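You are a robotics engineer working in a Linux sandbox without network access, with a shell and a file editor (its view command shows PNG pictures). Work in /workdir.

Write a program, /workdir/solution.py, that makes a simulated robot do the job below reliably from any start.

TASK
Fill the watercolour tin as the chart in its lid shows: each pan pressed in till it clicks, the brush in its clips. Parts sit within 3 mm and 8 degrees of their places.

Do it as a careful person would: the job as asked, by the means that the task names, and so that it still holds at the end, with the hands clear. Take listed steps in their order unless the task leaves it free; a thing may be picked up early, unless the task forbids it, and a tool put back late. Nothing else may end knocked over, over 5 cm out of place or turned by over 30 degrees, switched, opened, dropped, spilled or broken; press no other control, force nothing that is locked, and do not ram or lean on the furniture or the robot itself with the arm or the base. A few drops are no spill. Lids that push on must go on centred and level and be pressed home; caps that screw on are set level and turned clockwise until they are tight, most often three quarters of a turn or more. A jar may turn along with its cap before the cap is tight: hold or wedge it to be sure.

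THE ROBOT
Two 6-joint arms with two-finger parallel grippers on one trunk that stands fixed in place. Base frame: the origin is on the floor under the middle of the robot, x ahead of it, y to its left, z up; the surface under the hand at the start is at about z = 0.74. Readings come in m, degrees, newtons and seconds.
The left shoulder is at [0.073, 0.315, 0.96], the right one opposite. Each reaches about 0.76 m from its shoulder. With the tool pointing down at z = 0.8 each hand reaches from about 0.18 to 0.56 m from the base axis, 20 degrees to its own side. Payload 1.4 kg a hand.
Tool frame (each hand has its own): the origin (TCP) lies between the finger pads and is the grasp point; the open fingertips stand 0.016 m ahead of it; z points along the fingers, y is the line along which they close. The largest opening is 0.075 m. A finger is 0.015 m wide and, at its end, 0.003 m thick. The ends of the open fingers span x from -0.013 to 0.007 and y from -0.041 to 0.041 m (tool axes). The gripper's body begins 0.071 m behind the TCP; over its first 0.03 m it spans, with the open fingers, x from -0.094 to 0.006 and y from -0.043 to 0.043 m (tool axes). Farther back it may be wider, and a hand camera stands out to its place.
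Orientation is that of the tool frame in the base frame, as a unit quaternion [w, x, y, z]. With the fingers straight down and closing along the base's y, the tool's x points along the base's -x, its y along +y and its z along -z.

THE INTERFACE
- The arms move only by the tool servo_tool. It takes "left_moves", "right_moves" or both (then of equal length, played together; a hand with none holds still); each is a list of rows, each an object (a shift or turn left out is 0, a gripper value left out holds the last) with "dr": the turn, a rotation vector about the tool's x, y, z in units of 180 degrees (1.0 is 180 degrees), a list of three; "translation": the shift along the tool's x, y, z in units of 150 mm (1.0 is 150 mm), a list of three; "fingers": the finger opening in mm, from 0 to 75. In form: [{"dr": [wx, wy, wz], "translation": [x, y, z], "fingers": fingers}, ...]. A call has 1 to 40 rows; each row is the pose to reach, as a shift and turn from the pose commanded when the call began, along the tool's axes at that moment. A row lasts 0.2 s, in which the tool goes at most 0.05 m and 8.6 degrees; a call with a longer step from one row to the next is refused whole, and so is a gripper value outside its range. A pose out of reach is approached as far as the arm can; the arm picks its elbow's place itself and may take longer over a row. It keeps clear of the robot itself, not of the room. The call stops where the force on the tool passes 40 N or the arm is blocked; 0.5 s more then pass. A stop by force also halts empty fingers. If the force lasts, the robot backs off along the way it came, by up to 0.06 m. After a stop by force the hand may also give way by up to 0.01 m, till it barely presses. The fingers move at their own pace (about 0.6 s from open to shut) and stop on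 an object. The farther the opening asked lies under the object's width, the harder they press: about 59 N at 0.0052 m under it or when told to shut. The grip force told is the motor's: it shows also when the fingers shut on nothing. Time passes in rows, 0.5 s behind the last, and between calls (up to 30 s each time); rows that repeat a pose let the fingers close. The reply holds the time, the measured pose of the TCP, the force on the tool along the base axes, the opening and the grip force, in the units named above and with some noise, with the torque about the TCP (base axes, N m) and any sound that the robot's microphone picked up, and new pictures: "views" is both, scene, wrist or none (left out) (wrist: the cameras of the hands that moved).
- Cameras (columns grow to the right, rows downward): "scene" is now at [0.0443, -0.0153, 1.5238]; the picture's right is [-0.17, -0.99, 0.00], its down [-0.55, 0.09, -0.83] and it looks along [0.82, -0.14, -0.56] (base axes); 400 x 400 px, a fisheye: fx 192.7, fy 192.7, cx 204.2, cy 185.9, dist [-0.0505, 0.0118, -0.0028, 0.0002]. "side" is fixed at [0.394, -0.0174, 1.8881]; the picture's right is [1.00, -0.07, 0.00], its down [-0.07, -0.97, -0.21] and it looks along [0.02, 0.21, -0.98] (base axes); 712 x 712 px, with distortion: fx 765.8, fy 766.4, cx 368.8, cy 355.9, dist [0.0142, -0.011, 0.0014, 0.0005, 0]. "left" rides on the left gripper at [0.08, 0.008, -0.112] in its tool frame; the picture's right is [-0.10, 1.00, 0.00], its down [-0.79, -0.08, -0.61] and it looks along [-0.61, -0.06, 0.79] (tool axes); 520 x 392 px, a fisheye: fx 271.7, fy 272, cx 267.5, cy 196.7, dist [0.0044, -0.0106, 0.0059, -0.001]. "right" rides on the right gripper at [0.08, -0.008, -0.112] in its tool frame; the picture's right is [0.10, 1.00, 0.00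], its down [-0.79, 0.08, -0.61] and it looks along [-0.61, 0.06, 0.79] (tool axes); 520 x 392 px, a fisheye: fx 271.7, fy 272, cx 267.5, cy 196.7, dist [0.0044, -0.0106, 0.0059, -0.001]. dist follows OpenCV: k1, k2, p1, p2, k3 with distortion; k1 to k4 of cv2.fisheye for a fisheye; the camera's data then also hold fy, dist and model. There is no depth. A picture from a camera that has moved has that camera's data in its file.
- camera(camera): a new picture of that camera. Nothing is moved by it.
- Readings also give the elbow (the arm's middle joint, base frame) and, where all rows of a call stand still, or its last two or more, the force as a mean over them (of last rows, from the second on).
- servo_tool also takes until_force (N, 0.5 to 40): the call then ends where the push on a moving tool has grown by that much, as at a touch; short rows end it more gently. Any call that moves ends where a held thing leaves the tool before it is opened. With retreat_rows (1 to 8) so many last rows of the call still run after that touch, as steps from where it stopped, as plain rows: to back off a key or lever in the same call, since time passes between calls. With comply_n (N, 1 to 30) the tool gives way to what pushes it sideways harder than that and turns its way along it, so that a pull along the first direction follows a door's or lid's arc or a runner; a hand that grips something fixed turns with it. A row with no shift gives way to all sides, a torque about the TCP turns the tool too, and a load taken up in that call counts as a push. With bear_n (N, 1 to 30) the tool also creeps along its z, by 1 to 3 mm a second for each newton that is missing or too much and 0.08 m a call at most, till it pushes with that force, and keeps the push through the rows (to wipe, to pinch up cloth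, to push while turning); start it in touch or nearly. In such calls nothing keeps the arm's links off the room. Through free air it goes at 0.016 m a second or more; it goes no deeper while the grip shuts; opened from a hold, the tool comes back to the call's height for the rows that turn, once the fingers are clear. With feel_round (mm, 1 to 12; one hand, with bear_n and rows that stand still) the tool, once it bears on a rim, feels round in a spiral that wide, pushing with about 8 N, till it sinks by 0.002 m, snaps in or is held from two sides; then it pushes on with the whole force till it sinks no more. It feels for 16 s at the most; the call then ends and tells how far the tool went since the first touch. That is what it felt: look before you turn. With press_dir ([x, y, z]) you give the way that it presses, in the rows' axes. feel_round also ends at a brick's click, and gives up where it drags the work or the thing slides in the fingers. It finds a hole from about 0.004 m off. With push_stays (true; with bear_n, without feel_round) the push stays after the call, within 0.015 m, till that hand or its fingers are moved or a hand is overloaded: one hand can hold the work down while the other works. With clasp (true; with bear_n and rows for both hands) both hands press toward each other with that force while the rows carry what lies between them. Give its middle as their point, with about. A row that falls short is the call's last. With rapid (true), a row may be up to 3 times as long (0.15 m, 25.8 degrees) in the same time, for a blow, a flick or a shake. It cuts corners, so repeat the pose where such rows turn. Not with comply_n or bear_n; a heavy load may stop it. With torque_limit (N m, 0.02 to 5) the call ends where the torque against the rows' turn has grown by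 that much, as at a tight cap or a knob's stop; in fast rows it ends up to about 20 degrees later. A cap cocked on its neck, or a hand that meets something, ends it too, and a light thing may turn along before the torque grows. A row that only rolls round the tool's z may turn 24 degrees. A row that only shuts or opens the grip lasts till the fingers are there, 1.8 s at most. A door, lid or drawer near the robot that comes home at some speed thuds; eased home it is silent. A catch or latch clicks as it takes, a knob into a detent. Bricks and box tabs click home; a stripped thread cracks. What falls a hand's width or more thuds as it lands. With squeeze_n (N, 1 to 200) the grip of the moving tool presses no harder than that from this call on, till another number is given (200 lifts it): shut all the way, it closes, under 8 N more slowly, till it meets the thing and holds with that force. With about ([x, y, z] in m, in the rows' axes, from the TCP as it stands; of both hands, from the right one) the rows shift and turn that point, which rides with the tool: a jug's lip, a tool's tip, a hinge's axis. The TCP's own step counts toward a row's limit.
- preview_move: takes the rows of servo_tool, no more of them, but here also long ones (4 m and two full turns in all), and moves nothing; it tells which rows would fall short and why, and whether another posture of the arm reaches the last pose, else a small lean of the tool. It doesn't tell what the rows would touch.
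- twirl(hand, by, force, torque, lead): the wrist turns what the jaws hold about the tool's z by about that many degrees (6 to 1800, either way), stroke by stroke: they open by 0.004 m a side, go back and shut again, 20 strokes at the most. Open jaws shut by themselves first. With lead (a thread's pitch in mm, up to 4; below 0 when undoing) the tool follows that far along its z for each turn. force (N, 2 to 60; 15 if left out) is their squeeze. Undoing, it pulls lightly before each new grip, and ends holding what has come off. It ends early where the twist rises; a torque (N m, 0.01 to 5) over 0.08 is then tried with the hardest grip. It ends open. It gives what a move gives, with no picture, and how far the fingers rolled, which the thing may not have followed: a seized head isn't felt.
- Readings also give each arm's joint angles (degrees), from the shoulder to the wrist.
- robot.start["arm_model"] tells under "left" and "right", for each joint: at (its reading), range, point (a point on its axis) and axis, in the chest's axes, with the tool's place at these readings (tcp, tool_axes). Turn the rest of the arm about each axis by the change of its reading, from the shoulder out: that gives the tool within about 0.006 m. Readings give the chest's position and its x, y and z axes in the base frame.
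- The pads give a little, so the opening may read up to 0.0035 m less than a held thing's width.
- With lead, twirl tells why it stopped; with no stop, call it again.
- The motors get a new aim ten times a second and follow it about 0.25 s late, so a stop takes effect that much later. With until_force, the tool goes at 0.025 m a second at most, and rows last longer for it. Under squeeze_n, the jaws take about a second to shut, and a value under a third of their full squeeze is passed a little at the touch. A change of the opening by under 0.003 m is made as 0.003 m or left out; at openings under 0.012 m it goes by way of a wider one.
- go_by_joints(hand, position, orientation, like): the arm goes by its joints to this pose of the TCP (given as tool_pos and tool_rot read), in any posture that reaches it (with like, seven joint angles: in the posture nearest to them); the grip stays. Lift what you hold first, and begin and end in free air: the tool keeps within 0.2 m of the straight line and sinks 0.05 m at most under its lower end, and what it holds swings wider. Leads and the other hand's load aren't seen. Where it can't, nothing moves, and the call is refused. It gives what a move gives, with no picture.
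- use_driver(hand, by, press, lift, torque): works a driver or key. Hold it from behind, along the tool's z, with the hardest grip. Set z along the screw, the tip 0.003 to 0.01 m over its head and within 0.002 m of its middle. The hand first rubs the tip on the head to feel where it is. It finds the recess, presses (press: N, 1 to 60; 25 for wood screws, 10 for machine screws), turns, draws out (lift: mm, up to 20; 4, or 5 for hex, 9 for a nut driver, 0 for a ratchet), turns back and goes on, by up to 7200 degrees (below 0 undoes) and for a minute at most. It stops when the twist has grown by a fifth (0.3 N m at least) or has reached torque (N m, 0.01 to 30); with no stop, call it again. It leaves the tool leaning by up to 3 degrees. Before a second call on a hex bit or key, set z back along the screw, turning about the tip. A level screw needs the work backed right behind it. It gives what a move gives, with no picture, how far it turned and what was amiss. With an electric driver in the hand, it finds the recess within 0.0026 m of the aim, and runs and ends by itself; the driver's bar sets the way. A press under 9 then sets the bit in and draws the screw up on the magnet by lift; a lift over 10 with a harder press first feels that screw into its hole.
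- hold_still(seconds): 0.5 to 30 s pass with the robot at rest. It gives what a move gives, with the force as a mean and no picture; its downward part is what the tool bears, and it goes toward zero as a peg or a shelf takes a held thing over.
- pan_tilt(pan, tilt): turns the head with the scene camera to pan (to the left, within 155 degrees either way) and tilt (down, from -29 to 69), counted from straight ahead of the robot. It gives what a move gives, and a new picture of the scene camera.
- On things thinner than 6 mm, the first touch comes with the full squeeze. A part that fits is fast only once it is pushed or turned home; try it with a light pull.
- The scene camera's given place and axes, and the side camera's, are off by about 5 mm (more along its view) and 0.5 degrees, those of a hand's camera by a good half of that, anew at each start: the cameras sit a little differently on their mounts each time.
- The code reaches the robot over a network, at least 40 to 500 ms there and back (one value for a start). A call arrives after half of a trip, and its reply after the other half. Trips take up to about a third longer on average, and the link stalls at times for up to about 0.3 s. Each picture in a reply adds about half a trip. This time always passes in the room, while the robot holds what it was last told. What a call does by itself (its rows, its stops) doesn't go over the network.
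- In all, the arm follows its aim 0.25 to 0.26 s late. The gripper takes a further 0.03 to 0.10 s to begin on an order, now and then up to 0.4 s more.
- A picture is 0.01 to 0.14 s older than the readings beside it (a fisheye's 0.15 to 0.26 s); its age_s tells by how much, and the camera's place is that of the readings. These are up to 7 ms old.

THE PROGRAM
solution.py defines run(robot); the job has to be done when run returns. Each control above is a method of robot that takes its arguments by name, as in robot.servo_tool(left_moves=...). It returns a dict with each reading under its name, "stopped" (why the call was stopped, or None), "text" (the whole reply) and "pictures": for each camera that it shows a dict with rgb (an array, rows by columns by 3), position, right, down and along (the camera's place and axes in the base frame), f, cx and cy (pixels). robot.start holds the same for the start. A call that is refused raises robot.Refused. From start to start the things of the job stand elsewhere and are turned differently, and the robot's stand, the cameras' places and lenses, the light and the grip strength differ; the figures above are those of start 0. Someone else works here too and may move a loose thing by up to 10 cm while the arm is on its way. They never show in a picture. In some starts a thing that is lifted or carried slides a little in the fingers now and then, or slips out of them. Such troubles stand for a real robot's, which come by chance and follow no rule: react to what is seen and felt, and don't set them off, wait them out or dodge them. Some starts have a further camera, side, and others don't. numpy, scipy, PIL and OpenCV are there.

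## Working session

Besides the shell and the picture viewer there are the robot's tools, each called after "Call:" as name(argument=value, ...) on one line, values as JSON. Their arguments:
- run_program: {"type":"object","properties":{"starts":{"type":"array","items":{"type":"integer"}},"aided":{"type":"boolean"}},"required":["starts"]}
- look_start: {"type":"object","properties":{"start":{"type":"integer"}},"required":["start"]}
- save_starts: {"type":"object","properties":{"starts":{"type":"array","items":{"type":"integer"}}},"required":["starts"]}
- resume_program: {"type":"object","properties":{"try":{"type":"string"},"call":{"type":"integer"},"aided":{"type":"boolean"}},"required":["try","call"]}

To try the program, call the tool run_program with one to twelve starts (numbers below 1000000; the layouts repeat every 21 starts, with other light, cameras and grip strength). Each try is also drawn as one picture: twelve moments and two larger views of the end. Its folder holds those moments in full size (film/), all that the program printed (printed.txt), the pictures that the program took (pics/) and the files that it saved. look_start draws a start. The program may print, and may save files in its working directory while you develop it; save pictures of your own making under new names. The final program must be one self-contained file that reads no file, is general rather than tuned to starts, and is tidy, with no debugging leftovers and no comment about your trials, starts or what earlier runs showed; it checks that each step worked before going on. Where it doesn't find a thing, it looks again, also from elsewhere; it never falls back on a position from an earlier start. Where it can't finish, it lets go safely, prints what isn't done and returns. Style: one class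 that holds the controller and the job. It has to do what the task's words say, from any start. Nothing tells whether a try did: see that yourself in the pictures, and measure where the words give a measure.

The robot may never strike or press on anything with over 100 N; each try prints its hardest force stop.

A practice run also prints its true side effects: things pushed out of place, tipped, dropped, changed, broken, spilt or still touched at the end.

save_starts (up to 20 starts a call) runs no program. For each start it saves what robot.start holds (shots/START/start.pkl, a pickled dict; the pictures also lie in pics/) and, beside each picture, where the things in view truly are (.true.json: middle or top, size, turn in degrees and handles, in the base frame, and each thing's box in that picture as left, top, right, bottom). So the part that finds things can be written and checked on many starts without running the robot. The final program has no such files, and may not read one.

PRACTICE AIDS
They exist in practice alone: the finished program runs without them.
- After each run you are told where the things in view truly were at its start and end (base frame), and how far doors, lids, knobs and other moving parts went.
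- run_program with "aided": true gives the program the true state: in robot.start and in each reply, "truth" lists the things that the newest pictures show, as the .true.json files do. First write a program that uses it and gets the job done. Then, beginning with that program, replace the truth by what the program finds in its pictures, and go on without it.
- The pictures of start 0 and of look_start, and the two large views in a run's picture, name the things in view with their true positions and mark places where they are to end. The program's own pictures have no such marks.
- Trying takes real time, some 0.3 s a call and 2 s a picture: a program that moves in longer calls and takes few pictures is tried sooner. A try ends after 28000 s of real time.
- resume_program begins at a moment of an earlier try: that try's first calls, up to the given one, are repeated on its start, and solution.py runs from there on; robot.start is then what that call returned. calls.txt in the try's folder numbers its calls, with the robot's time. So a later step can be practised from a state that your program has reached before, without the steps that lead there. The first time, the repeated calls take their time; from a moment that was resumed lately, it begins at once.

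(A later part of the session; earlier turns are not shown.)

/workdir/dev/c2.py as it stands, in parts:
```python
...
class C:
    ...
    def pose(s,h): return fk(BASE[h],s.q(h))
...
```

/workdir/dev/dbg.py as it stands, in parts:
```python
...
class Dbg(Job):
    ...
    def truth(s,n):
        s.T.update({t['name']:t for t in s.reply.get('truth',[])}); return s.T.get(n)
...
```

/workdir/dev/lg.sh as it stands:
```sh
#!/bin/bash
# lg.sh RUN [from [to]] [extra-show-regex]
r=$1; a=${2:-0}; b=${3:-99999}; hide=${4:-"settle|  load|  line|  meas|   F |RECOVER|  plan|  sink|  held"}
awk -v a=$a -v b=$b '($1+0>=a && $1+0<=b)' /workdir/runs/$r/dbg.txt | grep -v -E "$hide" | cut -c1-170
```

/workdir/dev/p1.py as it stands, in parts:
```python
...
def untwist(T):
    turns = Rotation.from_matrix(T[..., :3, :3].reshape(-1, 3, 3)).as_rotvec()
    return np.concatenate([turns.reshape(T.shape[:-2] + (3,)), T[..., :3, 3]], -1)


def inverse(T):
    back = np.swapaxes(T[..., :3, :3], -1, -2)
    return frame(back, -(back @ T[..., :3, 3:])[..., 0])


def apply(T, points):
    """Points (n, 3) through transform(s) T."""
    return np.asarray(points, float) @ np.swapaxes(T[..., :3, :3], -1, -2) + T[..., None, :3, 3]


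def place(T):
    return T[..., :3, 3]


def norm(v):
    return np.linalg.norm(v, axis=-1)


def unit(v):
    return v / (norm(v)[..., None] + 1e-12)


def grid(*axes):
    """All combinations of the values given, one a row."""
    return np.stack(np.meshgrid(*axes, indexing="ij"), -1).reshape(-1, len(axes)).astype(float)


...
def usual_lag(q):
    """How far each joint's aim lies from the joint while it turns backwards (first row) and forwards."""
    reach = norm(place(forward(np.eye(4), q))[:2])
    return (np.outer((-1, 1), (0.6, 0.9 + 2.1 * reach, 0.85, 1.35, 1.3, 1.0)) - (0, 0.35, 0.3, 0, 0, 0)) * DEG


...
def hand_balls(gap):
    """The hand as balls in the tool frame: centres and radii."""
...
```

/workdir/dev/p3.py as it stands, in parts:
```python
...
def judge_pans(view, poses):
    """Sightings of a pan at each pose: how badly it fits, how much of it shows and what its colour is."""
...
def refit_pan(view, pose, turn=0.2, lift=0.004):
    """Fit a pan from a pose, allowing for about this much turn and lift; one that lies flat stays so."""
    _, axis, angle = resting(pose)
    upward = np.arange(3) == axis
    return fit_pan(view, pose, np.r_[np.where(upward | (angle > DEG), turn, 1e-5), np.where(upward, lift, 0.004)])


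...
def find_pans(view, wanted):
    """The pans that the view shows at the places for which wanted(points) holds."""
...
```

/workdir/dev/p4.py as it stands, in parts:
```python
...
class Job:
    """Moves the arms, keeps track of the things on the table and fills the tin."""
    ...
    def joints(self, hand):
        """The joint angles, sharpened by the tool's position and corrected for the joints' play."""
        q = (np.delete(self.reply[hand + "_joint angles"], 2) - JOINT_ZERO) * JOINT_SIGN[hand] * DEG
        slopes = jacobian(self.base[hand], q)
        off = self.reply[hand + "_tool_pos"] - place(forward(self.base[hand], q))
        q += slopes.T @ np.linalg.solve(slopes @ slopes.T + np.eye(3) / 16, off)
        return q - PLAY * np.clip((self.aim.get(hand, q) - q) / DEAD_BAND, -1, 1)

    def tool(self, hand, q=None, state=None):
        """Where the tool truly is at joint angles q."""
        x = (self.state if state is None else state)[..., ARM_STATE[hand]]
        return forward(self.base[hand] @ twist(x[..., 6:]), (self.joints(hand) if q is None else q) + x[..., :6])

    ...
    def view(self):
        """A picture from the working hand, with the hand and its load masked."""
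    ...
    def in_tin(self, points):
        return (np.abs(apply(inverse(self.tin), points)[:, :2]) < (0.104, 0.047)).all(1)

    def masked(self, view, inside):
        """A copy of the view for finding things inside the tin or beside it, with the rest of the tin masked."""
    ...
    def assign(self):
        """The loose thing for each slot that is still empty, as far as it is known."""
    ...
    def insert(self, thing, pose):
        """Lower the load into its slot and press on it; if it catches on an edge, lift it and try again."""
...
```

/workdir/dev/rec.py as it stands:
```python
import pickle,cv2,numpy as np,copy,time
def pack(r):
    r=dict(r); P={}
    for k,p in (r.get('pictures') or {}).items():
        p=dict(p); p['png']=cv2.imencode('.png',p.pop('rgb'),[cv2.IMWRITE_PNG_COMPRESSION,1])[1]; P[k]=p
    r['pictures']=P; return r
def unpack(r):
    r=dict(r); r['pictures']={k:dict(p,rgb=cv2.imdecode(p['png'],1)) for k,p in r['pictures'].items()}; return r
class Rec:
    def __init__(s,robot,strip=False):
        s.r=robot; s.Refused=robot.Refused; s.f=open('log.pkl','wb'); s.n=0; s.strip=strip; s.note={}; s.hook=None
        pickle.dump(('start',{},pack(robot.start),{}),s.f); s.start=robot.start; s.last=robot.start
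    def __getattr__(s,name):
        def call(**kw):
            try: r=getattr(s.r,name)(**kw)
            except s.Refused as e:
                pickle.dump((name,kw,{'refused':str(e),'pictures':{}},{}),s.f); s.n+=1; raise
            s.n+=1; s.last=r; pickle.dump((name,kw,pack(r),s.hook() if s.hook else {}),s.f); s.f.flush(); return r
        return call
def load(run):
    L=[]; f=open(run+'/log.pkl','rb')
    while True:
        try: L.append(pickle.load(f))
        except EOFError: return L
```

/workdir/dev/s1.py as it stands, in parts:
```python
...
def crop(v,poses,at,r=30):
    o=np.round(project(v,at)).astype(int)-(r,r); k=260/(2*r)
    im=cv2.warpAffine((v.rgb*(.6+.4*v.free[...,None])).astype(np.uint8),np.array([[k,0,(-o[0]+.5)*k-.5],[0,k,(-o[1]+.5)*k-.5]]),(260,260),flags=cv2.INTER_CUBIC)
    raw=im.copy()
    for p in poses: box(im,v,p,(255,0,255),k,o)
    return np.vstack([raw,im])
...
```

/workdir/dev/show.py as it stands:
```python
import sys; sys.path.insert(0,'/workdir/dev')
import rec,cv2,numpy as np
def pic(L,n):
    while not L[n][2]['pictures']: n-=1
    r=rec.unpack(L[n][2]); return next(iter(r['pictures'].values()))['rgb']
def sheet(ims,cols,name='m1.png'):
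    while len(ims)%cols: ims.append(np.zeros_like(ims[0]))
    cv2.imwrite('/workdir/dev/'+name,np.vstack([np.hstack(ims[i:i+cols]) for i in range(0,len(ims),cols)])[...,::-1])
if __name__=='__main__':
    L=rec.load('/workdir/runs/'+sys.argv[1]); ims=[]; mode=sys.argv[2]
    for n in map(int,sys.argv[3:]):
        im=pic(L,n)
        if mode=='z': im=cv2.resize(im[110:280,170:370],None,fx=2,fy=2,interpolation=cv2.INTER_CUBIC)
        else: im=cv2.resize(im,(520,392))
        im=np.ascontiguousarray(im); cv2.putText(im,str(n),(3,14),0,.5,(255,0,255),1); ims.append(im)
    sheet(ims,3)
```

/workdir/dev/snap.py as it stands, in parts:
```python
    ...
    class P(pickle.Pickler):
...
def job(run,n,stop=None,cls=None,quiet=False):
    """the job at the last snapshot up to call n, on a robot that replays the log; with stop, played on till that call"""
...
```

```bash
cd /workdir; dev/lg.sh 028_start26 | cut -c1-130 | head -110
```

```text
 16   tin moved [9.3 7.1 0. ]
 30   gone yellow [ 583.1 -228.5  761.9]
 48 edge 0.621 tin [440.4  35.8 176.8] chart [0 1 2 3 4 5 6 7] 25.44422870991976 cpu 14
 48 left [ 0.3  0.8  0.1  2.2  0.3 -1.6  0.5 -1.   0.   8.4 -4.   1.5]
 48 right [-0.6  0.5 -0.1 -1.5  1.5 -1.2 -0.1 -0.5 -0.  -6.3 -2.1  1.3]
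 48 ora2:4(569,-104) bro4:21(470,-228) pin2:14(516,-148) gre2:15(570,304) tur4:31(528,208) yel3:24(442,282) blu3:24(424,198) bla2:
 48 HANDLE gamboge pan t=109 err [-0.6  1.4  0.1] tilt 0/0
 81   review err [ 1.5 -0.4  0. ] tilt 0/0 True
 81   left gamboge pan true [ 0.3 -0.8  1. ] yaw -1 tilt 0
 81 HANDLE gamboge pan t=184 err [ 1.5 -0.4  0. ] tilt 0/0
 83   POKE true [ 0.3 -0.8  1. ] yaw -1 tilt 0
 91    heard snap
 92   DONE gamboge pan true [ 0.3 -0.8  0. ] yaw -1 tilt 0
 92 HANDLE crimson pan t=207 err [1.3 3.2 0.9] tilt 90/90
140 A step failed: the fingers do not hold the thing
142 HANDLE cobalt pan t=367 err [0.4 0.5 0.1] tilt 0/0
174    heard snap
174   DONE cobalt pan true [-0.6  0.2  0. ] yaw 0 tilt 0
174 HANDLE viridian pan t=453 err [1.  2.7 0.1] tilt 29/31
177   stock [449.  320.  984.9] ['yel(495,347)']
196   review err [-1.2  2.1 -0.4] tilt 0/0 False
196   left viridian pan true [  90.  -119.2   -5. ] yaw 2 tilt 0
196 HANDLE viridian pan t=512 err [-1.2  2.1 -0.4] tilt 0/0
220    heard snap
222   DONE viridian pan true [-0.5 -0.2  0. ] yaw 1 tilt 0
222 HANDLE crimson pan t=575 err [0.  1.9 8.1] tilt 90/90
269 A step failed: the fingers do not hold the thing
271 HANDLE lampblack pan t=732 err [-0.4  2.3  0.9] tilt 22/19
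273   tin moved [ 7.  -3.5  0. ]
273   stock [ 329.8  304.  1001. ] ['yel(491,346)']
289   tin moved [-8.1  3.5  0. ]
300   review err [-1.1  0.  -0.2] tilt 0/0 False
300   left lampblack pan true [  48.3 -166.1   -5. ] yaw 64 tilt 0
300 HANDLE lampblack pan t=812 err [-1.1  0.  -0.2] tilt 0/0
329    heard snap
331   DONE lampblack pan true [-0.3 -1.5  0. ] yaw -1 tilt 0
331 HANDLE crimson pan t=890 err [-3.8  1.2  8.1] tilt 90/90
379 A step failed: the fingers do not hold the thing
381 HANDLE cadmium pan t=1048 err [-5.1  1.3  0.5] tilt 43/46
385 A step failed: there is no way to take the thing to its place
387 HANDLE cadmium pan t=1062 err [ 1.4 -1.2  1.6] tilt 43/46
389 A step failed: there is no way to take the thing to its place
391 HANDLE cadmium pan t=1071 err [ 2.6 -0.3  0.7] tilt 43/46
393 A step failed: there is no way to take the thing to its place
395 HANDLE cadmium pan t=1082 err [ 0.5 -0.4  0.8] tilt 43/46
397 A step failed: there is no way to take the thing to its place
399 HANDLE umber pan t=1091 err [-2.7 -0.5 -0.2] tilt 0/0
401   stock [ 402.3 -186.8 1002.4] ['yel(579,-231)']
430    heard snap
432   DONE umber pan true [-0.4 -0.7  0. ] yaw 1 tilt 0
432 HANDLE crimson pan t=1168 err [  83.8 -575.7    0.2] tilt 155/90
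435   stock [ 445.5 -235.8  984.2] ['yel(587,-232)']
437 A step failed: the thing is not where it was
439 HANDLE cadmium pan t=1183 err [ 0.7 -1.2  0.5] tilt 44/46
441 A step failed: there is no way to take the thing to its place
443 HANDLE cadmium pan t=1193 err [2.6 0.4 0.7] tilt 44/46
445 A step failed: there is no way to take the thing to its place
447 HANDLE cadmium pan t=1203 err [ 1.6  0.3 -0. ] tilt 43/46
449 A step failed: there is no way to take the thing to its place
451 HANDLE cadmium pan t=1212 err [ 1.8 -0.2  0.1] tilt 43/46
453 A step failed: there is no way to take the thing to its place
455 HANDLE cadmium pan t=1221 err [3.2 0.3 0.3] tilt 43/46
457 A step failed: there is no way to take the thing to its place
459 HANDLE cadmium pan t=1231 err [ 0.9  0.3 -0.1] tilt 43/46
461   stock [ 430.3 -167.6  973.5] ['pin(518,-153)']
461 A step failed: there is no way to take the thing to its place
463 HANDLE cadmium pan t=1240 err [ 2.  -0.7  0.4] tilt 44/46
465 A step failed: there is no way to take the thing to its place
467 HANDLE cadmium pan t=1249 err [2.8 0.3 0.7] tilt 44/46
469 A step failed: there is no way to take the thing to its place
471 HANDLE cadmium pan t=1260 err [0.4 0.4 0.4] tilt 44/46
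473 A step failed: there is no way to take the thing to its place
475 HANDLE cadmium pan t=1270 err [ 2.1 -0.4  0.4] tilt 43/46
477 A step failed: there is no way to take the thing to its place
479 HANDLE cadmium pan t=1279 err [3.2 0.1 0.6] tilt 43/46
481 A step failed: there is no way to take the thing to its place
483 HANDLE cadmium pan t=1290 err [1.2 0.2 0.2] tilt 44/46
485 A step failed: there is no way to take the thing to its place
489   stock [ 421.4 -141.9  983.9] ['yel(584,-231)']
489 HANDLE crimson pan t=1302 err [  89.3 -575.8   -1.6] tilt 157/90
494 A step failed: the thing is not where it was
498   stock [ 432.6 -259.5  993.9] []
500   stock [ 421.1 -135.2  983. ] ['yel(584,-233)']
500 HANDLE crimson pan t=1330 err [  88.5 -578.3   -2.5] tilt 155/90
523   review err [-206.5 -443.    -2. ] tilt 180/90 False
523   left crimson pan true [  -1.2 -322.6   -2. ] yaw -50 tilt 90
523 HANDLE crimson pan t=1394 err [-206.5 -443.    -2. ] tilt 180/90
566   review err [-205.2 -248.1    0.9] tilt 90/90 False
566   left crimson pan true [  -1.2 -322.6   -2. ] yaw -50 tilt 90
566 HANDLE crimson pan t=1523 err [-205.2 -248.1    0.9] tilt 90/90
591   review err [-164.4  -87.6    0.7] tilt 90/90 False
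591   left crimson pan true [  -1.2 -322.6   -2. ] yaw -50 tilt 90
591 HANDLE crimson pan t=1586 err [-164.4  -87.6    0.7] tilt 90/90
615   no tin False
615   review err [-174.7 -200.8    1. ] tilt 90/90 False
615   left crimson pan true [  -1.2 -322.6   -2. ] yaw -50 tilt 90
615 HANDLE crimson pan t=1653 err [-174.7 -200.8    1. ] tilt 90/90
619   tin moved [8.3 1.2 0. ]
623 A step failed: the thing is not where it was
627   stock [238.8  -5.7 998.9] ['yel(233,142)']
627 HANDLE crimson pan t=1688 err [-261.6 -202.9    0.5] tilt 90/90
664   review None None
664   left crimson pan true [  -1.2 -322.6   -2. ] yaw -50 tilt 90
664 TIME LIMIT
665 Not in place: orange pan, red pan, purple pan, brush
665 t=1811 cpu 125
```

```bash
cd /workdir/dev; cat > s3.py <<'EOF'
import sys,rec
from p4 import *
np.set_printoptions(suppress=True,linewidth=200,precision=2)
L=rec.load('/workdir/runs/'+sys.argv[1]); J=Job(SimpleNamespace(start=L[0][2]))
for i in range(int(sys.argv[2]),int(sys.argv[3])+1):
    x=L[i+1][3]; h=x['hand']; J.reply=L[i][2]; J.aim=x['qc']; q=J.joints(h)
    print(i,q/DEG,'lag',(x['qc'][h]-q)/DEG,np.array(J.reply[h+'_tool_pos'])*1e3,J.reply[h+'_contact_force'],'pic' if J.reply['pictures'] else '')
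print(usual_lag(q)/DEG)
EOF
python s3.py 028_start22 132 150; ./lg.sh 028_start26 92 140 "settle|  line|  sink"
```

```text
132 [ -1.11  69.46 -49.91 -27.    -9.39 -58.04] lag [ 0.2   0.19  0.36 -0.62  0.5  -0.52] [ 587.1 -299.7  782. ] [-0.3, -0.5, 0.7] pic
133 [ -1.07  70.66 -49.82 -27.08  -9.38 -58.05] lag [ 0.16  0.26  0.07 -1.04  0.49 -0.52] [ 583.5 -299.3  771. ] [2.1, -0.8, 0.5] 
134 [ -1.11  69.6  -49.2  -27.98  -9.27 -58.05] lag [ 0.2  -0.93 -0.54 -0.23  0.4  -0.52] [ 587.7 -299.4  778.2] [-0.7, 0.6, -1.1] 
135 [ -1.09  69.82 -48.85 -28.15  -9.27 -58.04] lag [ 0.18  2.11 -0.89 -0.05  0.39 -0.53] [ 585.5 -299.2  774. ] [-4.4, 0.6, 1.3] 
136 [ -1.07  69.9  -47.87 -28.4   -9.26 -58.04] lag [ 0.17  2.2  -1.74  0.19  0.39 -0.52] [ 581.5 -299.   769. ] [-6.5, 0.2, 0.6] 
137 [ -1.04  69.31 -48.5  -28.56  -9.61 -58.04] lag [ 0.14 -1.61 -0.14 -1.    0.71 -0.52] [ 588.  -299.8  777.8] [5.0, 0.2, -0.8] 
138 [ -1.04  69.3  -48.65 -28.49  -9.6  -58.15] lag [ 0.13 -1.45  0.   -0.64  0.63 -0.41] [ 588.2 -299.7  778.3] [4.2, 0.2, -0.6] 
139 [ -0.99  69.95 -48.51 -28.44  -9.59 -58.16] lag [ 0.09  0.33 -0.13 -0.55  0.62 -0.4 ] [ 585.2 -299.3  771.5] [-6.2, -0.7, 0.1] 
140 [ -1.05  69.34 -48.6  -28.43  -9.57 -58.05] lag [ 0.14 -1.33 -0.04 -0.63  0.48 -0.52] [ 587.7 -299.8  777.8] [8.7, 0.3, -1.3] 
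141 [ -1.03  69.72 -47.57 -29.08  -9.57 -58.16] lag [ 0.13  1.9  -1.07  0.03  0.48 -0.41] [ 583.7 -299.6  769.2] [-2.8, -0.1, 0.7] 
142 [ -0.93  69.57 -48.15 -28.94  -9.58 -58.15] lag [ 0.03 -2.03 -0.19 -0.11  0.49 -0.41] [ 586.6 -299.1  773.8] [3.4, 0.5, -0.9] 
143 [ -1.    69.17 -47.74 -28.48 -10.   -58.16] lag [ 0.09 -1.35 -0.59 -0.82  0.7  -0.41] [ 584.4 -300.5  775.4] [3.5, 0.1, -0.1] 
144 [ -0.91  69.06 -47.77 -29.38  -9.7  -58.16] lag [ 0.01 -1.24 -0.56 -0.24  0.61 -0.41] [ 588.6 -299.3  776.6] [1.6, -0.9, -1.0] 
145 [ -1.53  69.11 -47.38 -29.92  -8.7  -57.54] lag [-0.17 -1.29 -0.96  0.33  0.69  0.44] [ 588.1 -302.8  774.8] [5.8, -0.1, -0.5] 
146 [ -1.5   68.99 -48.32 -28.98  -8.43 -57.54] lag [-0.2  -1.17  0.17 -0.88  0.87  0.44] [ 589.4 -301.7  779.9] [0.2, -0.4, -1.4] 
147 [ -1.51  69.76 -48.2  -27.95  -8.42 -57.54] lag [-0.19  0.39  0.06 -1.24  0.81  0.44] [ 582.  -301.6  772. ] [-2.3, -0.5, 0.3] 
148 [ -1.5   69.13 -48.19 -28.81  -8.43 -57.43] lag [-0.2  -1.25  0.04 -0.53  0.88  0.33] [ 587.4 -301.7  778. ] [7.3, 0.5, 0.4] 
149 [ -1.35  69.74 -47.15 -29.37  -8.52 -57.54] lag [-0.35  1.7  -1.    0.02  0.82  0.44] [ 582.3 -300.9  767.4] [-8.6, 0.5, 0.5] 
150 [ -1.44  69.84 -47.37 -29.28  -8.42 -57.54] lag [-0.27  1.6  -0.78 -0.06  0.73  0.44] [ 582.8 -301.3  767.4] [0.6, -0.8, 1.0] 
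[[-0.6  -2.35 -1.15 -1.35 -1.3  -1.  ]
 [ 0.6   1.65  0.55  1.35  1.3   1.  ]]
 92    F [-5.9, 3.8, -0.1] press 0.7801 true [ 0.3 -0.8  0. ] yaw -1 tilt 0
 92   DONE gamboge pan true [ 0.3 -0.8  0. ] yaw -1 tilt 0
 92 HANDLE crimson pan t=207 err [1.3 3.2 0.9] tilt 90/90
 95   plan left final 53.8 pitch 41 w 30 up 1.00 [-41.  42.  17. -96.  22.  32.]
 97   meas True err [-0.9  3.1  8.3] tilt 90/90 misfit 0.015
100   meas True err [0.  2.5 8.4] tilt 90/90 misfit 0.037
140 A step failed: the fingers do not hold the thing
140 RECOVER
```

```bash
cd /workdir/dev; export OPENBLAS_NUM_THREADS=1; cat > d1.py <<'EOF'
import sys,snap,dbg,p4
from p4 import *
from show import sheet
from s1 import crop
ims=[]
class D(dbg.Dbg):
    def measure(s,thing,view):
        b=thing.pose.copy(); s.truth(''); t=s.truth(dbg.PN[s.slot]); on=not s.stocking and s.robot.n==s.want
        if on:
            v=s.masked(view,s.in_tin(place(b)[None])[0]); print('before',s.err(b))
            A=judge_pans(v,refit_pan(v,b)[None])+find_pans(v,lambda p:norm(p-place(b))<.02)
            for x in thing.sightings+[None]+A:
                if x is None: print('  --'); continue
                print('  ',s.err(x.pose),'misfit %.3f paint %.0f shown %.2f str %.2f'%(x.misfit,x.paint,x.shown,x.straight),unit(place(x.pose)-place(x.view.pose)))
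            for x in thing.sightings[-2:]+A[:2]: ims.append(crop(x.view,[x.pose],place(x.pose),int(7.5/norm(place(x.pose)-place(x.view.pose)))))
        r=super().measure(thing,view)
        if on: print('  after',r,s.err(thing.pose),'turn',untwist(inverse(b)@thing.pose)[:3]/DEG)
        return r
for a in sys.argv[1:]:
    run,n=a.split(':'); D.want=int(n); print(a); snap.job(run,int(n)-1,int(n),D,True)
sheet(ims,4)
EOF
python d1.py 028_start26:97; python s3.py 028_start26 100 112; python d2.py 028_start26:387:1:t
```

```text
028_start26:97
before err [-0.   2.2  0.9] tilt 90/90
   err [ 12.   15.8 -14.5] tilt 90/90 misfit 0.096 paint 23 shown 1.04 str 0.75 [ 0.5  0.5 -0.7]
   err [-3.   2.2  6.2] tilt 90/90 misfit 0.070 paint 40 shown 1.03 str 0.88 [ 0.6  0.1 -0.8]
   err [-0.2  3.1  5.1] tilt 90/90 misfit 0.022 paint 58 shown 1.04 str 0.92 [ 0.2  0.2 -1. ]
   err [-0.3  2.1  3.9] tilt 90/90 misfit 0.047 paint 41 shown 1.04 str 0.84 [ 0.4  0.3 -0.8]
   err [-0.7  4.9  9.1] tilt 90/90 misfit 0.046 paint 230 shown 1.05 str 0.92 [ 0.1 -0.3 -0.9]
  --
   err [-0.9  3.2  8.5] tilt 90/90 misfit 0.015 paint 355 shown 1.06 str 0.92 [ 0.  -0.2 -1. ]
   err [-0.9  3.2  8.6] tilt 90/90 misfit 0.033 paint 356 shown 1.06 str 0.92 [ 0.  -0.2 -1. ]
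  after True err [-0.9  3.1  8.3] tilt 90/90 turn [-0.  0.  0.]
100 [ 27.71  69.28 -25.1  -25.21 -45.79  61.74] lag [ 0.3  -1.42  0.29 -0.84  0.63  0.56] [492.9 362.9 778.9] [3.7, 2.3, -3.4] pic
101 [ 27.92  69.56 -25.12 -25.59 -47.04  62.37] lag [ 0.08  1.69  0.19 -1.91  1.25  0.31] [494.9 363.  778.8] [1.3, 0.2, 4.3] 
102 [ 27.59  69.59 -25.3  -25.68 -46.23  63.82] lag [-0.45  1.28  0.34 -1.75  1.59 -0.19] [496.1 360.4 776.9] [-0.3, -0.4, 4.4] 
103 [ 27.57  69.65 -25.42 -25.48 -46.34  63.1 ] lag [-0.32  1.52  0.3  -1.85  1.22 -0.01] [495.7 360.5 777.4] [-0.5, -0.1, 4.8] 
104 [ 27.63  69.68 -25.49 -25.47 -46.34  63.1 ] lag [-0.37  1.53  0.23 -1.76  1.34  0.01] [495.8 360.7 777.3] [1.4, 2.3, 5.0] 
105 [ 27.61  69.74 -25.52 -25.37 -46.45  63.02] lag [-0.32  1.6   0.2  -1.85  1.26 -0.18] [495.7 360.5 777.5] [-1.1, 0.4, 5.0] 
106 [ 27.61  69.73 -25.52 -25.37 -46.46  62.91] lag [-0.32  1.61  0.16 -1.86  1.36 -0.06] [495.6 360.5 777.6] [-0.4, 0.6, 4.4] 
107 [ 27.61  69.8  -25.63 -25.26 -46.46  63.02] lag [-0.32  1.54  0.28 -2.01  1.4  -0.22] [495.7 360.5 777.6] [-0.9, 0.4, 5.7] 
108 [ 27.63  69.83 -25.62 -25.28 -46.55  63.03] lag [-0.33  1.57  0.16 -1.91  1.54 -0.26] [495.8 360.5 777.5] [-1.0, 0.2, 5.2] 
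109 [ 27.66  69.94 -25.71 -25.17 -46.43  62.91] lag [-0.36  3.28  0.25 -1.19  0.89 -0.14] [495.2 360.7 776.8] [-1.4, -1.4, 9.5] 
110 [ 27.66  69.96 -25.71 -25.08 -46.42  63.03] lag [-0.33  3.43  0.17 -1.17  0.88 -0.26] [495.1 360.7 776.7] [-3.1, -1.3, 8.1] 
111 [ 27.68  70.03 -25.73 -25.09 -46.54  63.03] lag [-0.35  3.53  0.19 -1.07  1.   -0.26] [495.2 360.7 776.6] [-1.7, -0.8, 9.7] 
112 [ 27.66  70.06 -25.8  -25.07 -46.54  63.02] lag [-0.31  3.68  0.23 -1.09  0.99 -0.25] [495.2 360.7 776.6] [-2.0, -2.0, 9.7] 
[[-0.6  -2.17 -1.15 -1.35 -1.3  -1.  ]
 [ 0.6   1.47  0.55  1.35  1.3   1.  ]]
028_start26:387:1:t at [ 575.4 -106.2  751.6] err [ 1.4 -1.2  1.6] tilt 43/46 tin [439.1  35.4 176.8] edge 0.621
    left reachable 0 best leeway -12.3
    right reachable 6 best leeway 20.8
      clear -24.0 box 9 at [435.3 -31.8 795.1] ball [  87.    0. -121.] h0 pitch 27 w30 q [ 25.  70. -47. -39. -22. -43.]
      clear -24.0 box 9 at [435.3 -31.8 795.1] ball [  87.    0. -121.] h0 pitch 27 w30 q [ 25.  70. -47. -39. -22. -43.]
```

View /workdir/dev/m1.png

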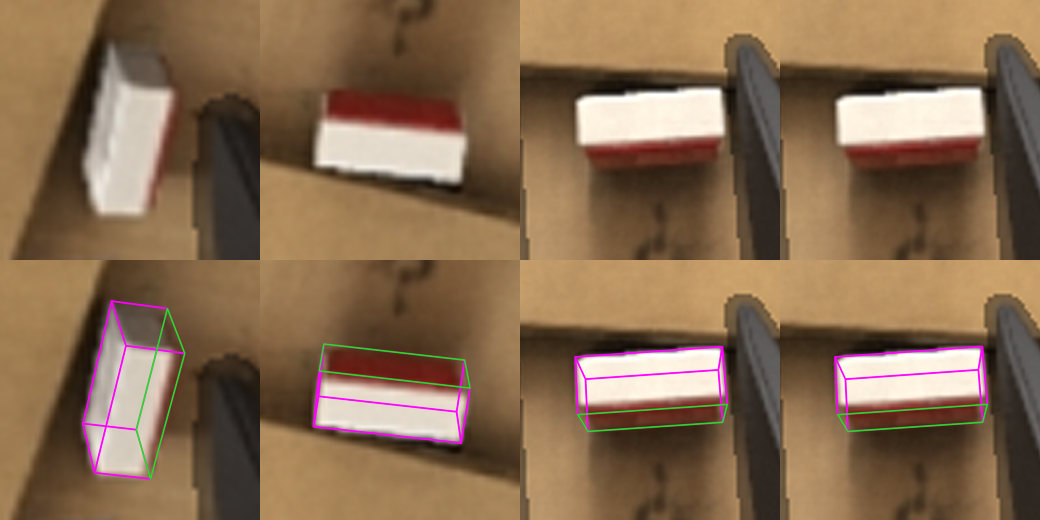

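```bash
cd /workdir/dev; python show.py 028_start26 f 94 100 383; ls ../runs/028_start26/film ../runs/028_start26/pics | head -30; ./lg.sh 028_start26 95 141 "settle" | head -20
```

```text
../runs/028_start26/film:
00_0s.png
01_44s.png
02_94s.png
03_157s.png
04_249s.png
05_396s.png
06_641s.png
07_795s.png
08_982s.png
09_1211s.png
10_1496s.png
11_1811s.png

../runs/028_start26/pics:
000_left.json
000_left.png
000_right.json
000_right.png
000_scene.json
000_scene.png
000_side.json
000_side.png
003_left.json
003_left.png
006_left.json
006_left.png
011_right.json
011_right.png
013_right.json
 95   plan left final 53.8 pitch 41 w 30 up 1.00 [-41.  42.  17. -96.  22.  32.]
 97   meas True err [-0.9  3.1  8.3] tilt 90/90 misfit 0.015
 99   line 13 n2 [-0.1  0.2] z 14.0 [ 0.1  0.3 -1.1]
100   meas True err [0.  2.5 8.4] tilt 90/90 misfit 0.037
108   line 4 n8 [-2.  -2.2] z 13.3 [-0.6  1.1 -0.3]
113   sink n5 [ 3.6  1.1 12.4] 
121   line 4 n8 [-2.2 -2.5] z 13.8 [-0.4  1.3 -0.4]
126   sink n5 [ 3.8  1.2 12.9] 
134   line 4 n8 [-1.9 -2.5] z 13.6 [-0.4  1.2 -0.6]
139   sink n5 [ 4.1  0.8 13.1] 
140 A step failed: the fingers do not hold the thing
140 RECOVER
```

View /workdir/dev/m1.png

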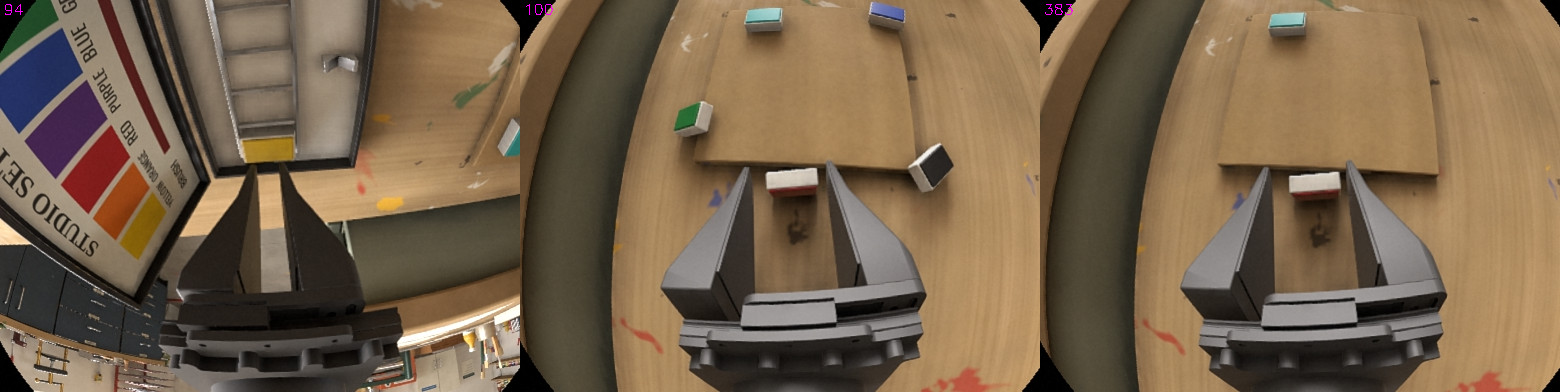

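View /workdir/runs/028_start26/film/04_249s.png

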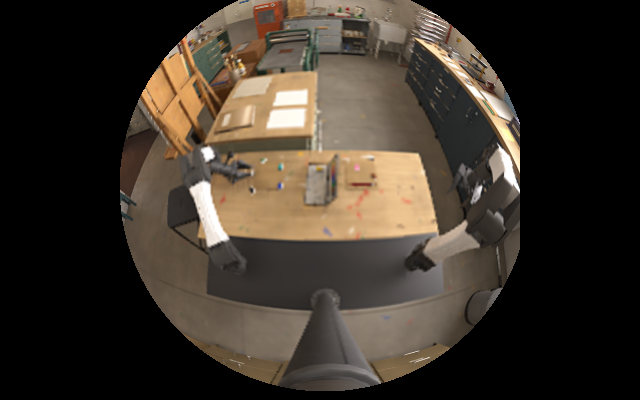

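```bash
cd /workdir/dev; cat > /tmp/q.py <<'EOF'
import sys; sys.path.insert(0,'/workdir/dev')
import snap,dbg
from p4 import *
np.set_printoptions(precision=3)
j=snap.job('028_start26',100,110,None,True); T=j.tool('left'); print(T); b=hand_balls(.042); P=apply(T,b[:,:3]); k=np.argsort(P[:,2]-b[:,3])[:3]; print(P[k],b[k]); print(apply(T,grid((-.094,.006),(-.043,.043),(-.071,-.101))))
print(j.reply['left_moment'],j.reply['left_contact_force'],j.reply['left_elbow'])
EOF
python /tmp/q.py
```

```text
[[ 0.095 -0.989  0.115  0.497]
 [-0.637 -0.149 -0.756  0.357]
 [ 0.765 -0.002 -0.644  0.782]
 [ 0.     0.     0.     1.   ]]
[[0.453 0.445 0.761]
 [0.513 0.454 0.761]
 [0.452 0.437 0.761]] [[-0.077  0.03  -0.058  0.002]
 [-0.077 -0.03  -0.058  0.002]
 [-0.071  0.033 -0.052  0.002]]
[[0.523 0.477 0.756]
 [0.519 0.5   0.776]
 [0.438 0.464 0.756]
 [0.434 0.487 0.775]
 [0.532 0.413 0.833]
 [0.529 0.436 0.852]
 [0.447 0.401 0.833]
 [0.444 0.423 0.852]]
[0.75, 0.2, -0.09] [-3.1, -1.3, 8.1] [0.298, 0.424, 1.0499]
```

```bash
cd /workdir/dev; ./lg.sh 028_start26 500 664 "settle|  line|  sink|  load|RECOVER|   F " | sed 's/err \[[^]]*\]//; s/true.*//' | cut -c1-110; python show.py 028_start26 z 502 504 523 525 527 566 568 591 615
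```

```text
500   stock [ 421.1 -135.2  983. ] ['yel(584,-233)']
500 HANDLE crimson pan t=1330  tilt 155/90
502   plan right stop 20.0 pitch -20 w 30 up 0.00 [ 47.  63. -26. -31.  18. -74.]
504   meas True  tilt 155/90 misfit 0.192
504   plan right stop 22.4 pitch -27 w 30 up 0.00 [ 18.  38.  32. -61.  25. -74.]
507   meas True  tilt 155/90 misfit 0.039
509   meas True  tilt 161/90 misfit 0.112
513   held [ 5.1 -0.  14.6] gap 0.0308
513   plan right stop 15.8 pitch -28 w 30 up 0.00 [ 18.  38.  32. -61.  25. -74.]
516   plan right stop 15.8 pitch -28 w 30 up 0.00 [ 18.  38.  32. -61.  26. -74.]
523   review  tilt 180/90 False
523   left crimson pan 
523 HANDLE crimson pan t=1394  tilt 180/90
525   plan right stop 22.0 pitch 48 w 30 up 0.00 [  52.   39.   30. -109.   27.   29.]
527   meas True  tilt 180/90 misfit 0.088
529   meas True  tilt 180/90 misfit 0.093
556   held [-6.7 -0.  17.9] gap 0.0289
556   plan right stop 21.8 pitch 48 w 30 up 0.00 [  51.   39.   31. -109.   27.   30.]
559   plan right stop 21.8 pitch 48 w 30 up 0.00 [  51.   39.   31. -109.   27.   30.]
566   review  tilt 90/90 False
566   left crimson pan 
566 HANDLE crimson pan t=1523  tilt 90/90
568   plan right stop 10.5 pitch -4 w 12 up 0.82 [  58.   61.    3. -117.    8.  -87.]
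570   meas True  tilt 90/90 misfit 0.020
572   meas True  tilt 90/90 misfit 0.074
581   held [-0.3 -0.  16.5] gap 0.0111
581   plan right stop 10.1 pitch -4 w 12 up 0.82 [  57.   61.    3. -117.    9.  -87.]
584   plan right stop 10.1 pitch -4 w 12 up 0.82 [  57.   61.    3. -117.    9.  -87.]
591   review  tilt 90/90 False
591   left crimson pan 
591 HANDLE crimson pan t=1586  tilt 90/90
595   plan right stop 21.9 pitch 35 w 30 up 0.00 [ 59.  48.   1. -83.  -0.   2.]
599   meas True  tilt 90/90 misfit 0.041
602   meas True  tilt 90/90 misfit 0.048
605   held [ 7.5 -0.  16.4] gap 0.0286
605   plan right stop 18.5 pitch 36 w 30 up 0.00 [ 59.  48.   1. -83.  -0.   2.]
608   plan right stop 18.5 pitch 36 w 30 up 0.00 [ 59.  48.   1. -83.  -0.   2.]
615   no tin False
615   review  tilt 90/90 False
615   left crimson pan 
615 HANDLE crimson pan t=1653  tilt 90/90
619   tin moved [8.3 1.2 0. ]
619   plan right stop 11.6 pitch -4 w 12 up 0.82 [  66.   66.   -9. -110.   12.  105.]
623   meas False  tilt 90/90 misfit 0.012
623 A step failed: the thing is not where it was
627   stock [238.8  -5.7 998.9] ['yel(233,142)']
627 HANDLE crimson pan t=1688  tilt 90/90
629   plan left stop 8.8 pitch 13 w 30 up 0.82 [-30.  23.  40. -72. -12. -58.]
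633   meas True  tilt 90/90 misfit 0.016
641   meas True  tilt 90/90 misfit 0.018
654   held [-4.5  0.  17.3] gap 0.0289
654   plan left stop 8.3 pitch 13 w 30 up 0.82 [-29.  23.  40. -72. -12. -58.]
657   plan left stop 8.3 pitch 13 w 30 up 0.82 [-29.  23.  40. -72. -12. -58.]
664   review None None
664   left crimson pan 
664 TIME LIMIT
```

View /workdir/dev/m1.png

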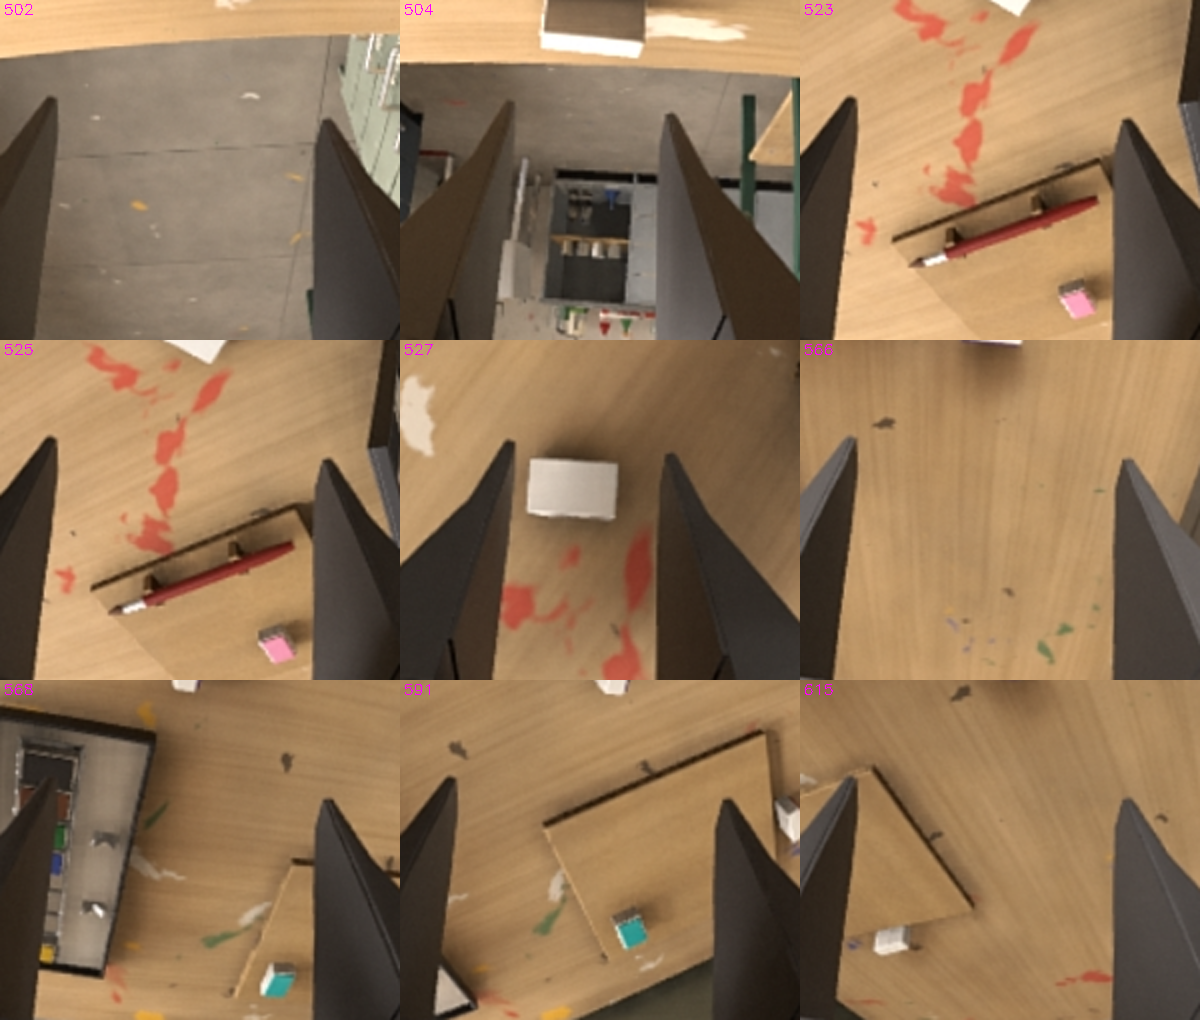

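```bash
cd /workdir/dev; ./lg.sh 028_start26 527 556 "settle"; ./lg.sh 028_start26 633 654 "xx" | cut -c1-120;  cat > /tmp/q.py <<'EOF'
import sys; sys.path.insert(0,'/workdir/dev')
import rec
from p4 import *
np.set_printoptions(precision=3,suppress=True,linewidth=200)
L=rec.load('/workdir/runs/028_start26'); J=Job(SimpleNamespace(start=L[0][2]))
for i in (108,112,240,243,537,541,555,640,646,653):
    x=L[i+1][3]; h=x['hand']; J.reply=L[i][2]; J.aim=x['qc']; J.state=x['state']; T=J.tool(h); F=np.array(J.reply[h+'_contact_force']); M=np.array(J.reply[h+'_moment'])
    print(i,h,'up in tool',T[2,:3],'height %.4f'%(T[2,3]-TABLE),place(T),'F',F,'M(tool)',M@T[:3,:3],'corner %.4f'%(apply(T,grid((-.094,.006),(-.043,.043),(-.071,-.101)))[:,2].min()-TABLE),np.round(J.joints(h)/DEG))
EOF
python /tmp/q.py
```

```text
527   meas True err [-207.5 -442.8   -2.2] tilt 180/90 misfit 0.088
528   line 10 n1 [ 0.9 -0.1] z 11.3 [0.8 0.1 0.2]
529   meas True err [-206.7 -442.2   -2.4] tilt 180/90 misfit 0.093
537   line 4 n8 [-2.4 -1.1] z 4.9 [ 0.4 -0.5  0.4]
542   sink n5 [ 1.4 -0.6  5.3] 
545   line 4 n3 [0.4 1.2] z 4.9 [ 1.6  0.4 -0.5]
550   sink n5 [3.6 1.6 4.1] 
550   line 4 n0 [0.3 0.7] z 4.1 [ 1.2  0.2 -0.2]
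555   sink n5 [3.6 2.  4.3] 
556   held [-6.7 -0.  17.9] gap 0.0289
556   plan right stop 21.8 pitch 48 w 30 up 0.00 [  51.   39.   31. -109.   27.   30.]
633   meas True err [-262.9 -203.7    0.8] tilt 90/90 misfit 0.016
634     settle [ 0.    4.16  0.   -5.49  0.5   0.85] [-0.11  0.3   0.06 -1.32  1.37  0.09]
635     settle [ 0.   -0.47  0.    1.29 -1.17  0.15] [-0.04 -0.37  0.02 -1.08  1.16 -0.26]
636     settle [ 0.    0.32  0.    1.07 -1.09  0.34] [-0.07  0.2   0.04 -0.66  1.1   0.19]
637     settle [ 0.   -0.31  0.    0.64 -0.98 -0.04] [ 0.19 -0.29 -0.04 -0.97  0.91 -0.08]
638     settle [ 0.    0.53  0.    0.94 -1.23 -0.31] [-0.17  0.38  0.04 -0.85  0.66  0.01]
639     settle [ 0.   -0.61  0.    0.88 -0.36  0.35] [-0.05 -0.45  0.03 -0.65  0.55 -0.06]
640     settle [ 0.    0.38  0.    0.64 -0.46  0.17] [-0.   -0.    0.   -0.43  0.59 -0.05]
640   line 14 n7 [3.4 0.9] z 12.4 [ 0.2 -1.9 -0.6]
641   meas True err [-261.1 -205.4    0.9] tilt 90/90 misfit 0.018
642     settle [ 0.    3.57 -1.53 -1.04 -1.67 -2.51] [-0.    0.13 -0.87  0.1   0.45  0.11]
643     settle [ 0.    0.51  0.    1.17 -0.45 -0.12] [ 0.01  0.19  0.    0.46 -0.01  0.12]
644     settle [ 0.   -0.19  0.   -0.46 -0.   -0.14] [0.16 0.19 0.01 0.47 0.01 0.14]
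645     settle [-0.49 -0.56  0.   -0.3   0.57  0.59] [ 0.01 -0.29  0.   -0.48  0.38  0.  ]
646     settle [ 0.    0.3   0.    0.47 -0.4  -0.02] [ 0.04  0.15 -0.02 -0.38  0.18  0.02]
647     settle [ 0.   -0.09  0.    0.38 -0.26 -0.12] [-0.04  0.09  0.02 -0.49  0.27  0.12]
648     settle [ 0.   -0.16  0.    0.48 -0.2  -0.02] [ 0.01  0.16  0.01 -0.14 -0.04  0.02]
648   line 4 n7 [ 0.6 -0.1] z 3.9 [-0.  -0.1 -0.5]
653   sink n5 [ 4.3 -1.   2.3] 
654    F [-2.3, 0.3, 11.8] fetch 0.7618 true [  -1.2 -322.6   -2. ] yaw -50 tilt 90
654   held [-4.5  0.  17.3] gap 0.0289
654   plan left stop 8.3 pitch 13 w 30 up 0.82 [-29.  23.  40. -72. -12. -58.]
108 left up in tool [ 0.765 -0.007 -0.644] height 0.0431 [0.498 0.357 0.783] F [-1.   0.2  5.2] M(tool) [-0.105 -0.577 -0.088] corner 0.0165 [ 28.  70. -26. -25. -47.  63.]
112 left up in tool [ 0.766 -0.002 -0.643] height 0.0422 [0.497 0.357 0.782] F [-2.  -2.   9.7] M(tool) [-0.128 -0.9    0.022] corner 0.0157 [ 28.  70. -26. -25. -47.  63.]
240 left up in tool [ 0.774 -0.003 -0.633] height 0.0431 [0.494 0.357 0.783] F [-3.4 -1.8  8.6] M(tool) [-0.124 -0.824 -0.021] corner 0.0151 [ 28.  70. -25. -25. -47.  63.]
243 left up in tool [ 0.778 -0.01  -0.628] height 0.0445 [0.495 0.357 0.785] F [-0.9 -0.2  5.3] M(tool) [-0.071 -0.579 -0.205] corner 0.0156 [ 28.  70. -25. -25. -47.  62.]
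537 right up in tool [ 0.676  0.007 -0.737] height 0.0251 [ 0.293 -0.103  0.765] F [-1.7 -1.5  3.1] M(tool) [ 0.05  -0.444  0.204] corner 0.0135 [ 14.  46.  26. -55.  39. -65.]
541 right up in tool [ 0.679  0.001 -0.734] height 0.0252 [ 0.293 -0.103  0.765] F [-0.9 -0.7 10.5] M(tool) [ 0.297 -0.985  0.041] corner 0.0135 [ 14.  46.  26. -55.  39. -65.]
555 right up in tool [ 0.668  0.02  -0.744] height 0.0245 [ 0.295 -0.101  0.764] F [ 0.6 -0.4 10.9] M(tool) [ 0.37  -1.085 -0.033] corner 0.0136 [ 15.  46.  26. -56.  39. -65.]
640 left up in tool [ 0.645 -0.01  -0.765] height 0.0360 [0.242 0.148 0.776] F [-0.5 -0.4  0.1] M(tool) [ 0.004  0.013 -0.01 ] corner 0.0293 [ -7.  35.  47. -66. -37.  63.]
646 left up in tool [ 0.663 -0.011 -0.748] height 0.0266 [0.244 0.145 0.767] F [-0.7  0.5  0.1] M(tool) [-0.012  0.023  0.016] corner 0.0169 [ -7.  39.  44. -66. -38.  61.]
653 left up in tool [ 0.668  0.    -0.744] height 0.0258 [0.242 0.144 0.766] F [ 0.7  1.1 10.3] M(tool) [-0.281 -1.1    0.043] corner 0.0159 [ -7.  39.  44. -66. -38.  61.]
```

```bash
cd /workdir/dev; python s1.py 028_start26:400:1 028_start26:500:3 | cut -c1-100; cat > /tmp/q.py <<'EOF'
import sys; sys.path.insert(0,'/workdir/dev')
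import snap,dbg
from p4 import *
np.set_printoptions(precision=2)
j=snap.job('028_start26',400,None,None,True); t=j.assign()[1]; print(t.pose)
EOF
python /tmp/q.py
```

```text
028_start26:400:1 [0.574, -0.105, 0.75] 157.0 46
 pan err [ 1.9 -0.2  0.5] tilt 43/46 [24.5  0.  25.  25.  25.  25.  13.3 25.  25.  25. ]
     err [-1.7  2.5  0.3] tilt 43/46 misfit 0.056 cost -2.67 shown 1.05 str 0.84 d 0.30 [3.7 0.  3.7
     err [-3.7  3.2 -1.9] tilt 43/46 misfit 0.063 cost -2.54 shown 1.04 str 0.88 d 0.35 [3.5 0.  3.5
     err [ 4.6 -0.  -3.6] tilt 43/46 misfit 0.069 cost -2.46 shown 1.05 str 0.85 d 0.28 [4.8 0.  4.8
     err [ 2.9  0.4 -1. ] tilt 43/46 misfit 0.039 cost -3.01 shown 1.02 str 0.85 d 0.28 [8. 0. 8. 8.
     err [ 2.9 -1.3 -4.8] tilt 44/46 misfit 0.050 cost -2.76 shown 1.04 str 0.85 d 0.27 [6.5 0.  6.5
     err [ 5.4  1.4 -5.4] tilt 42/46 misfit 0.039 cost -2.99 shown 1.04 str 0.88 d 0.28 [5.1 0.  5.7
028_start26:500:3 [0.579, -0.23, 0.749] -5.0 90
 pan err [ 4.5 -3.3 -2.5] tilt 155/90 [0. 0. 0. 0. 0. 0. 0. 0. 0. 0.]
     err [ 14.1  -9.1 -16.4] tilt 155/90 misfit 0.026 cost -3.02 shown 1.04 str 0.62 d 0.32 [0. 0. 0
[[ 0.65  0.41  0.64  0.58]
 [-0.33  0.91 -0.25 -0.11]
 [-0.69 -0.05  0.73  0.75]
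 [ 0.    0.    0.    1.  ]]
```

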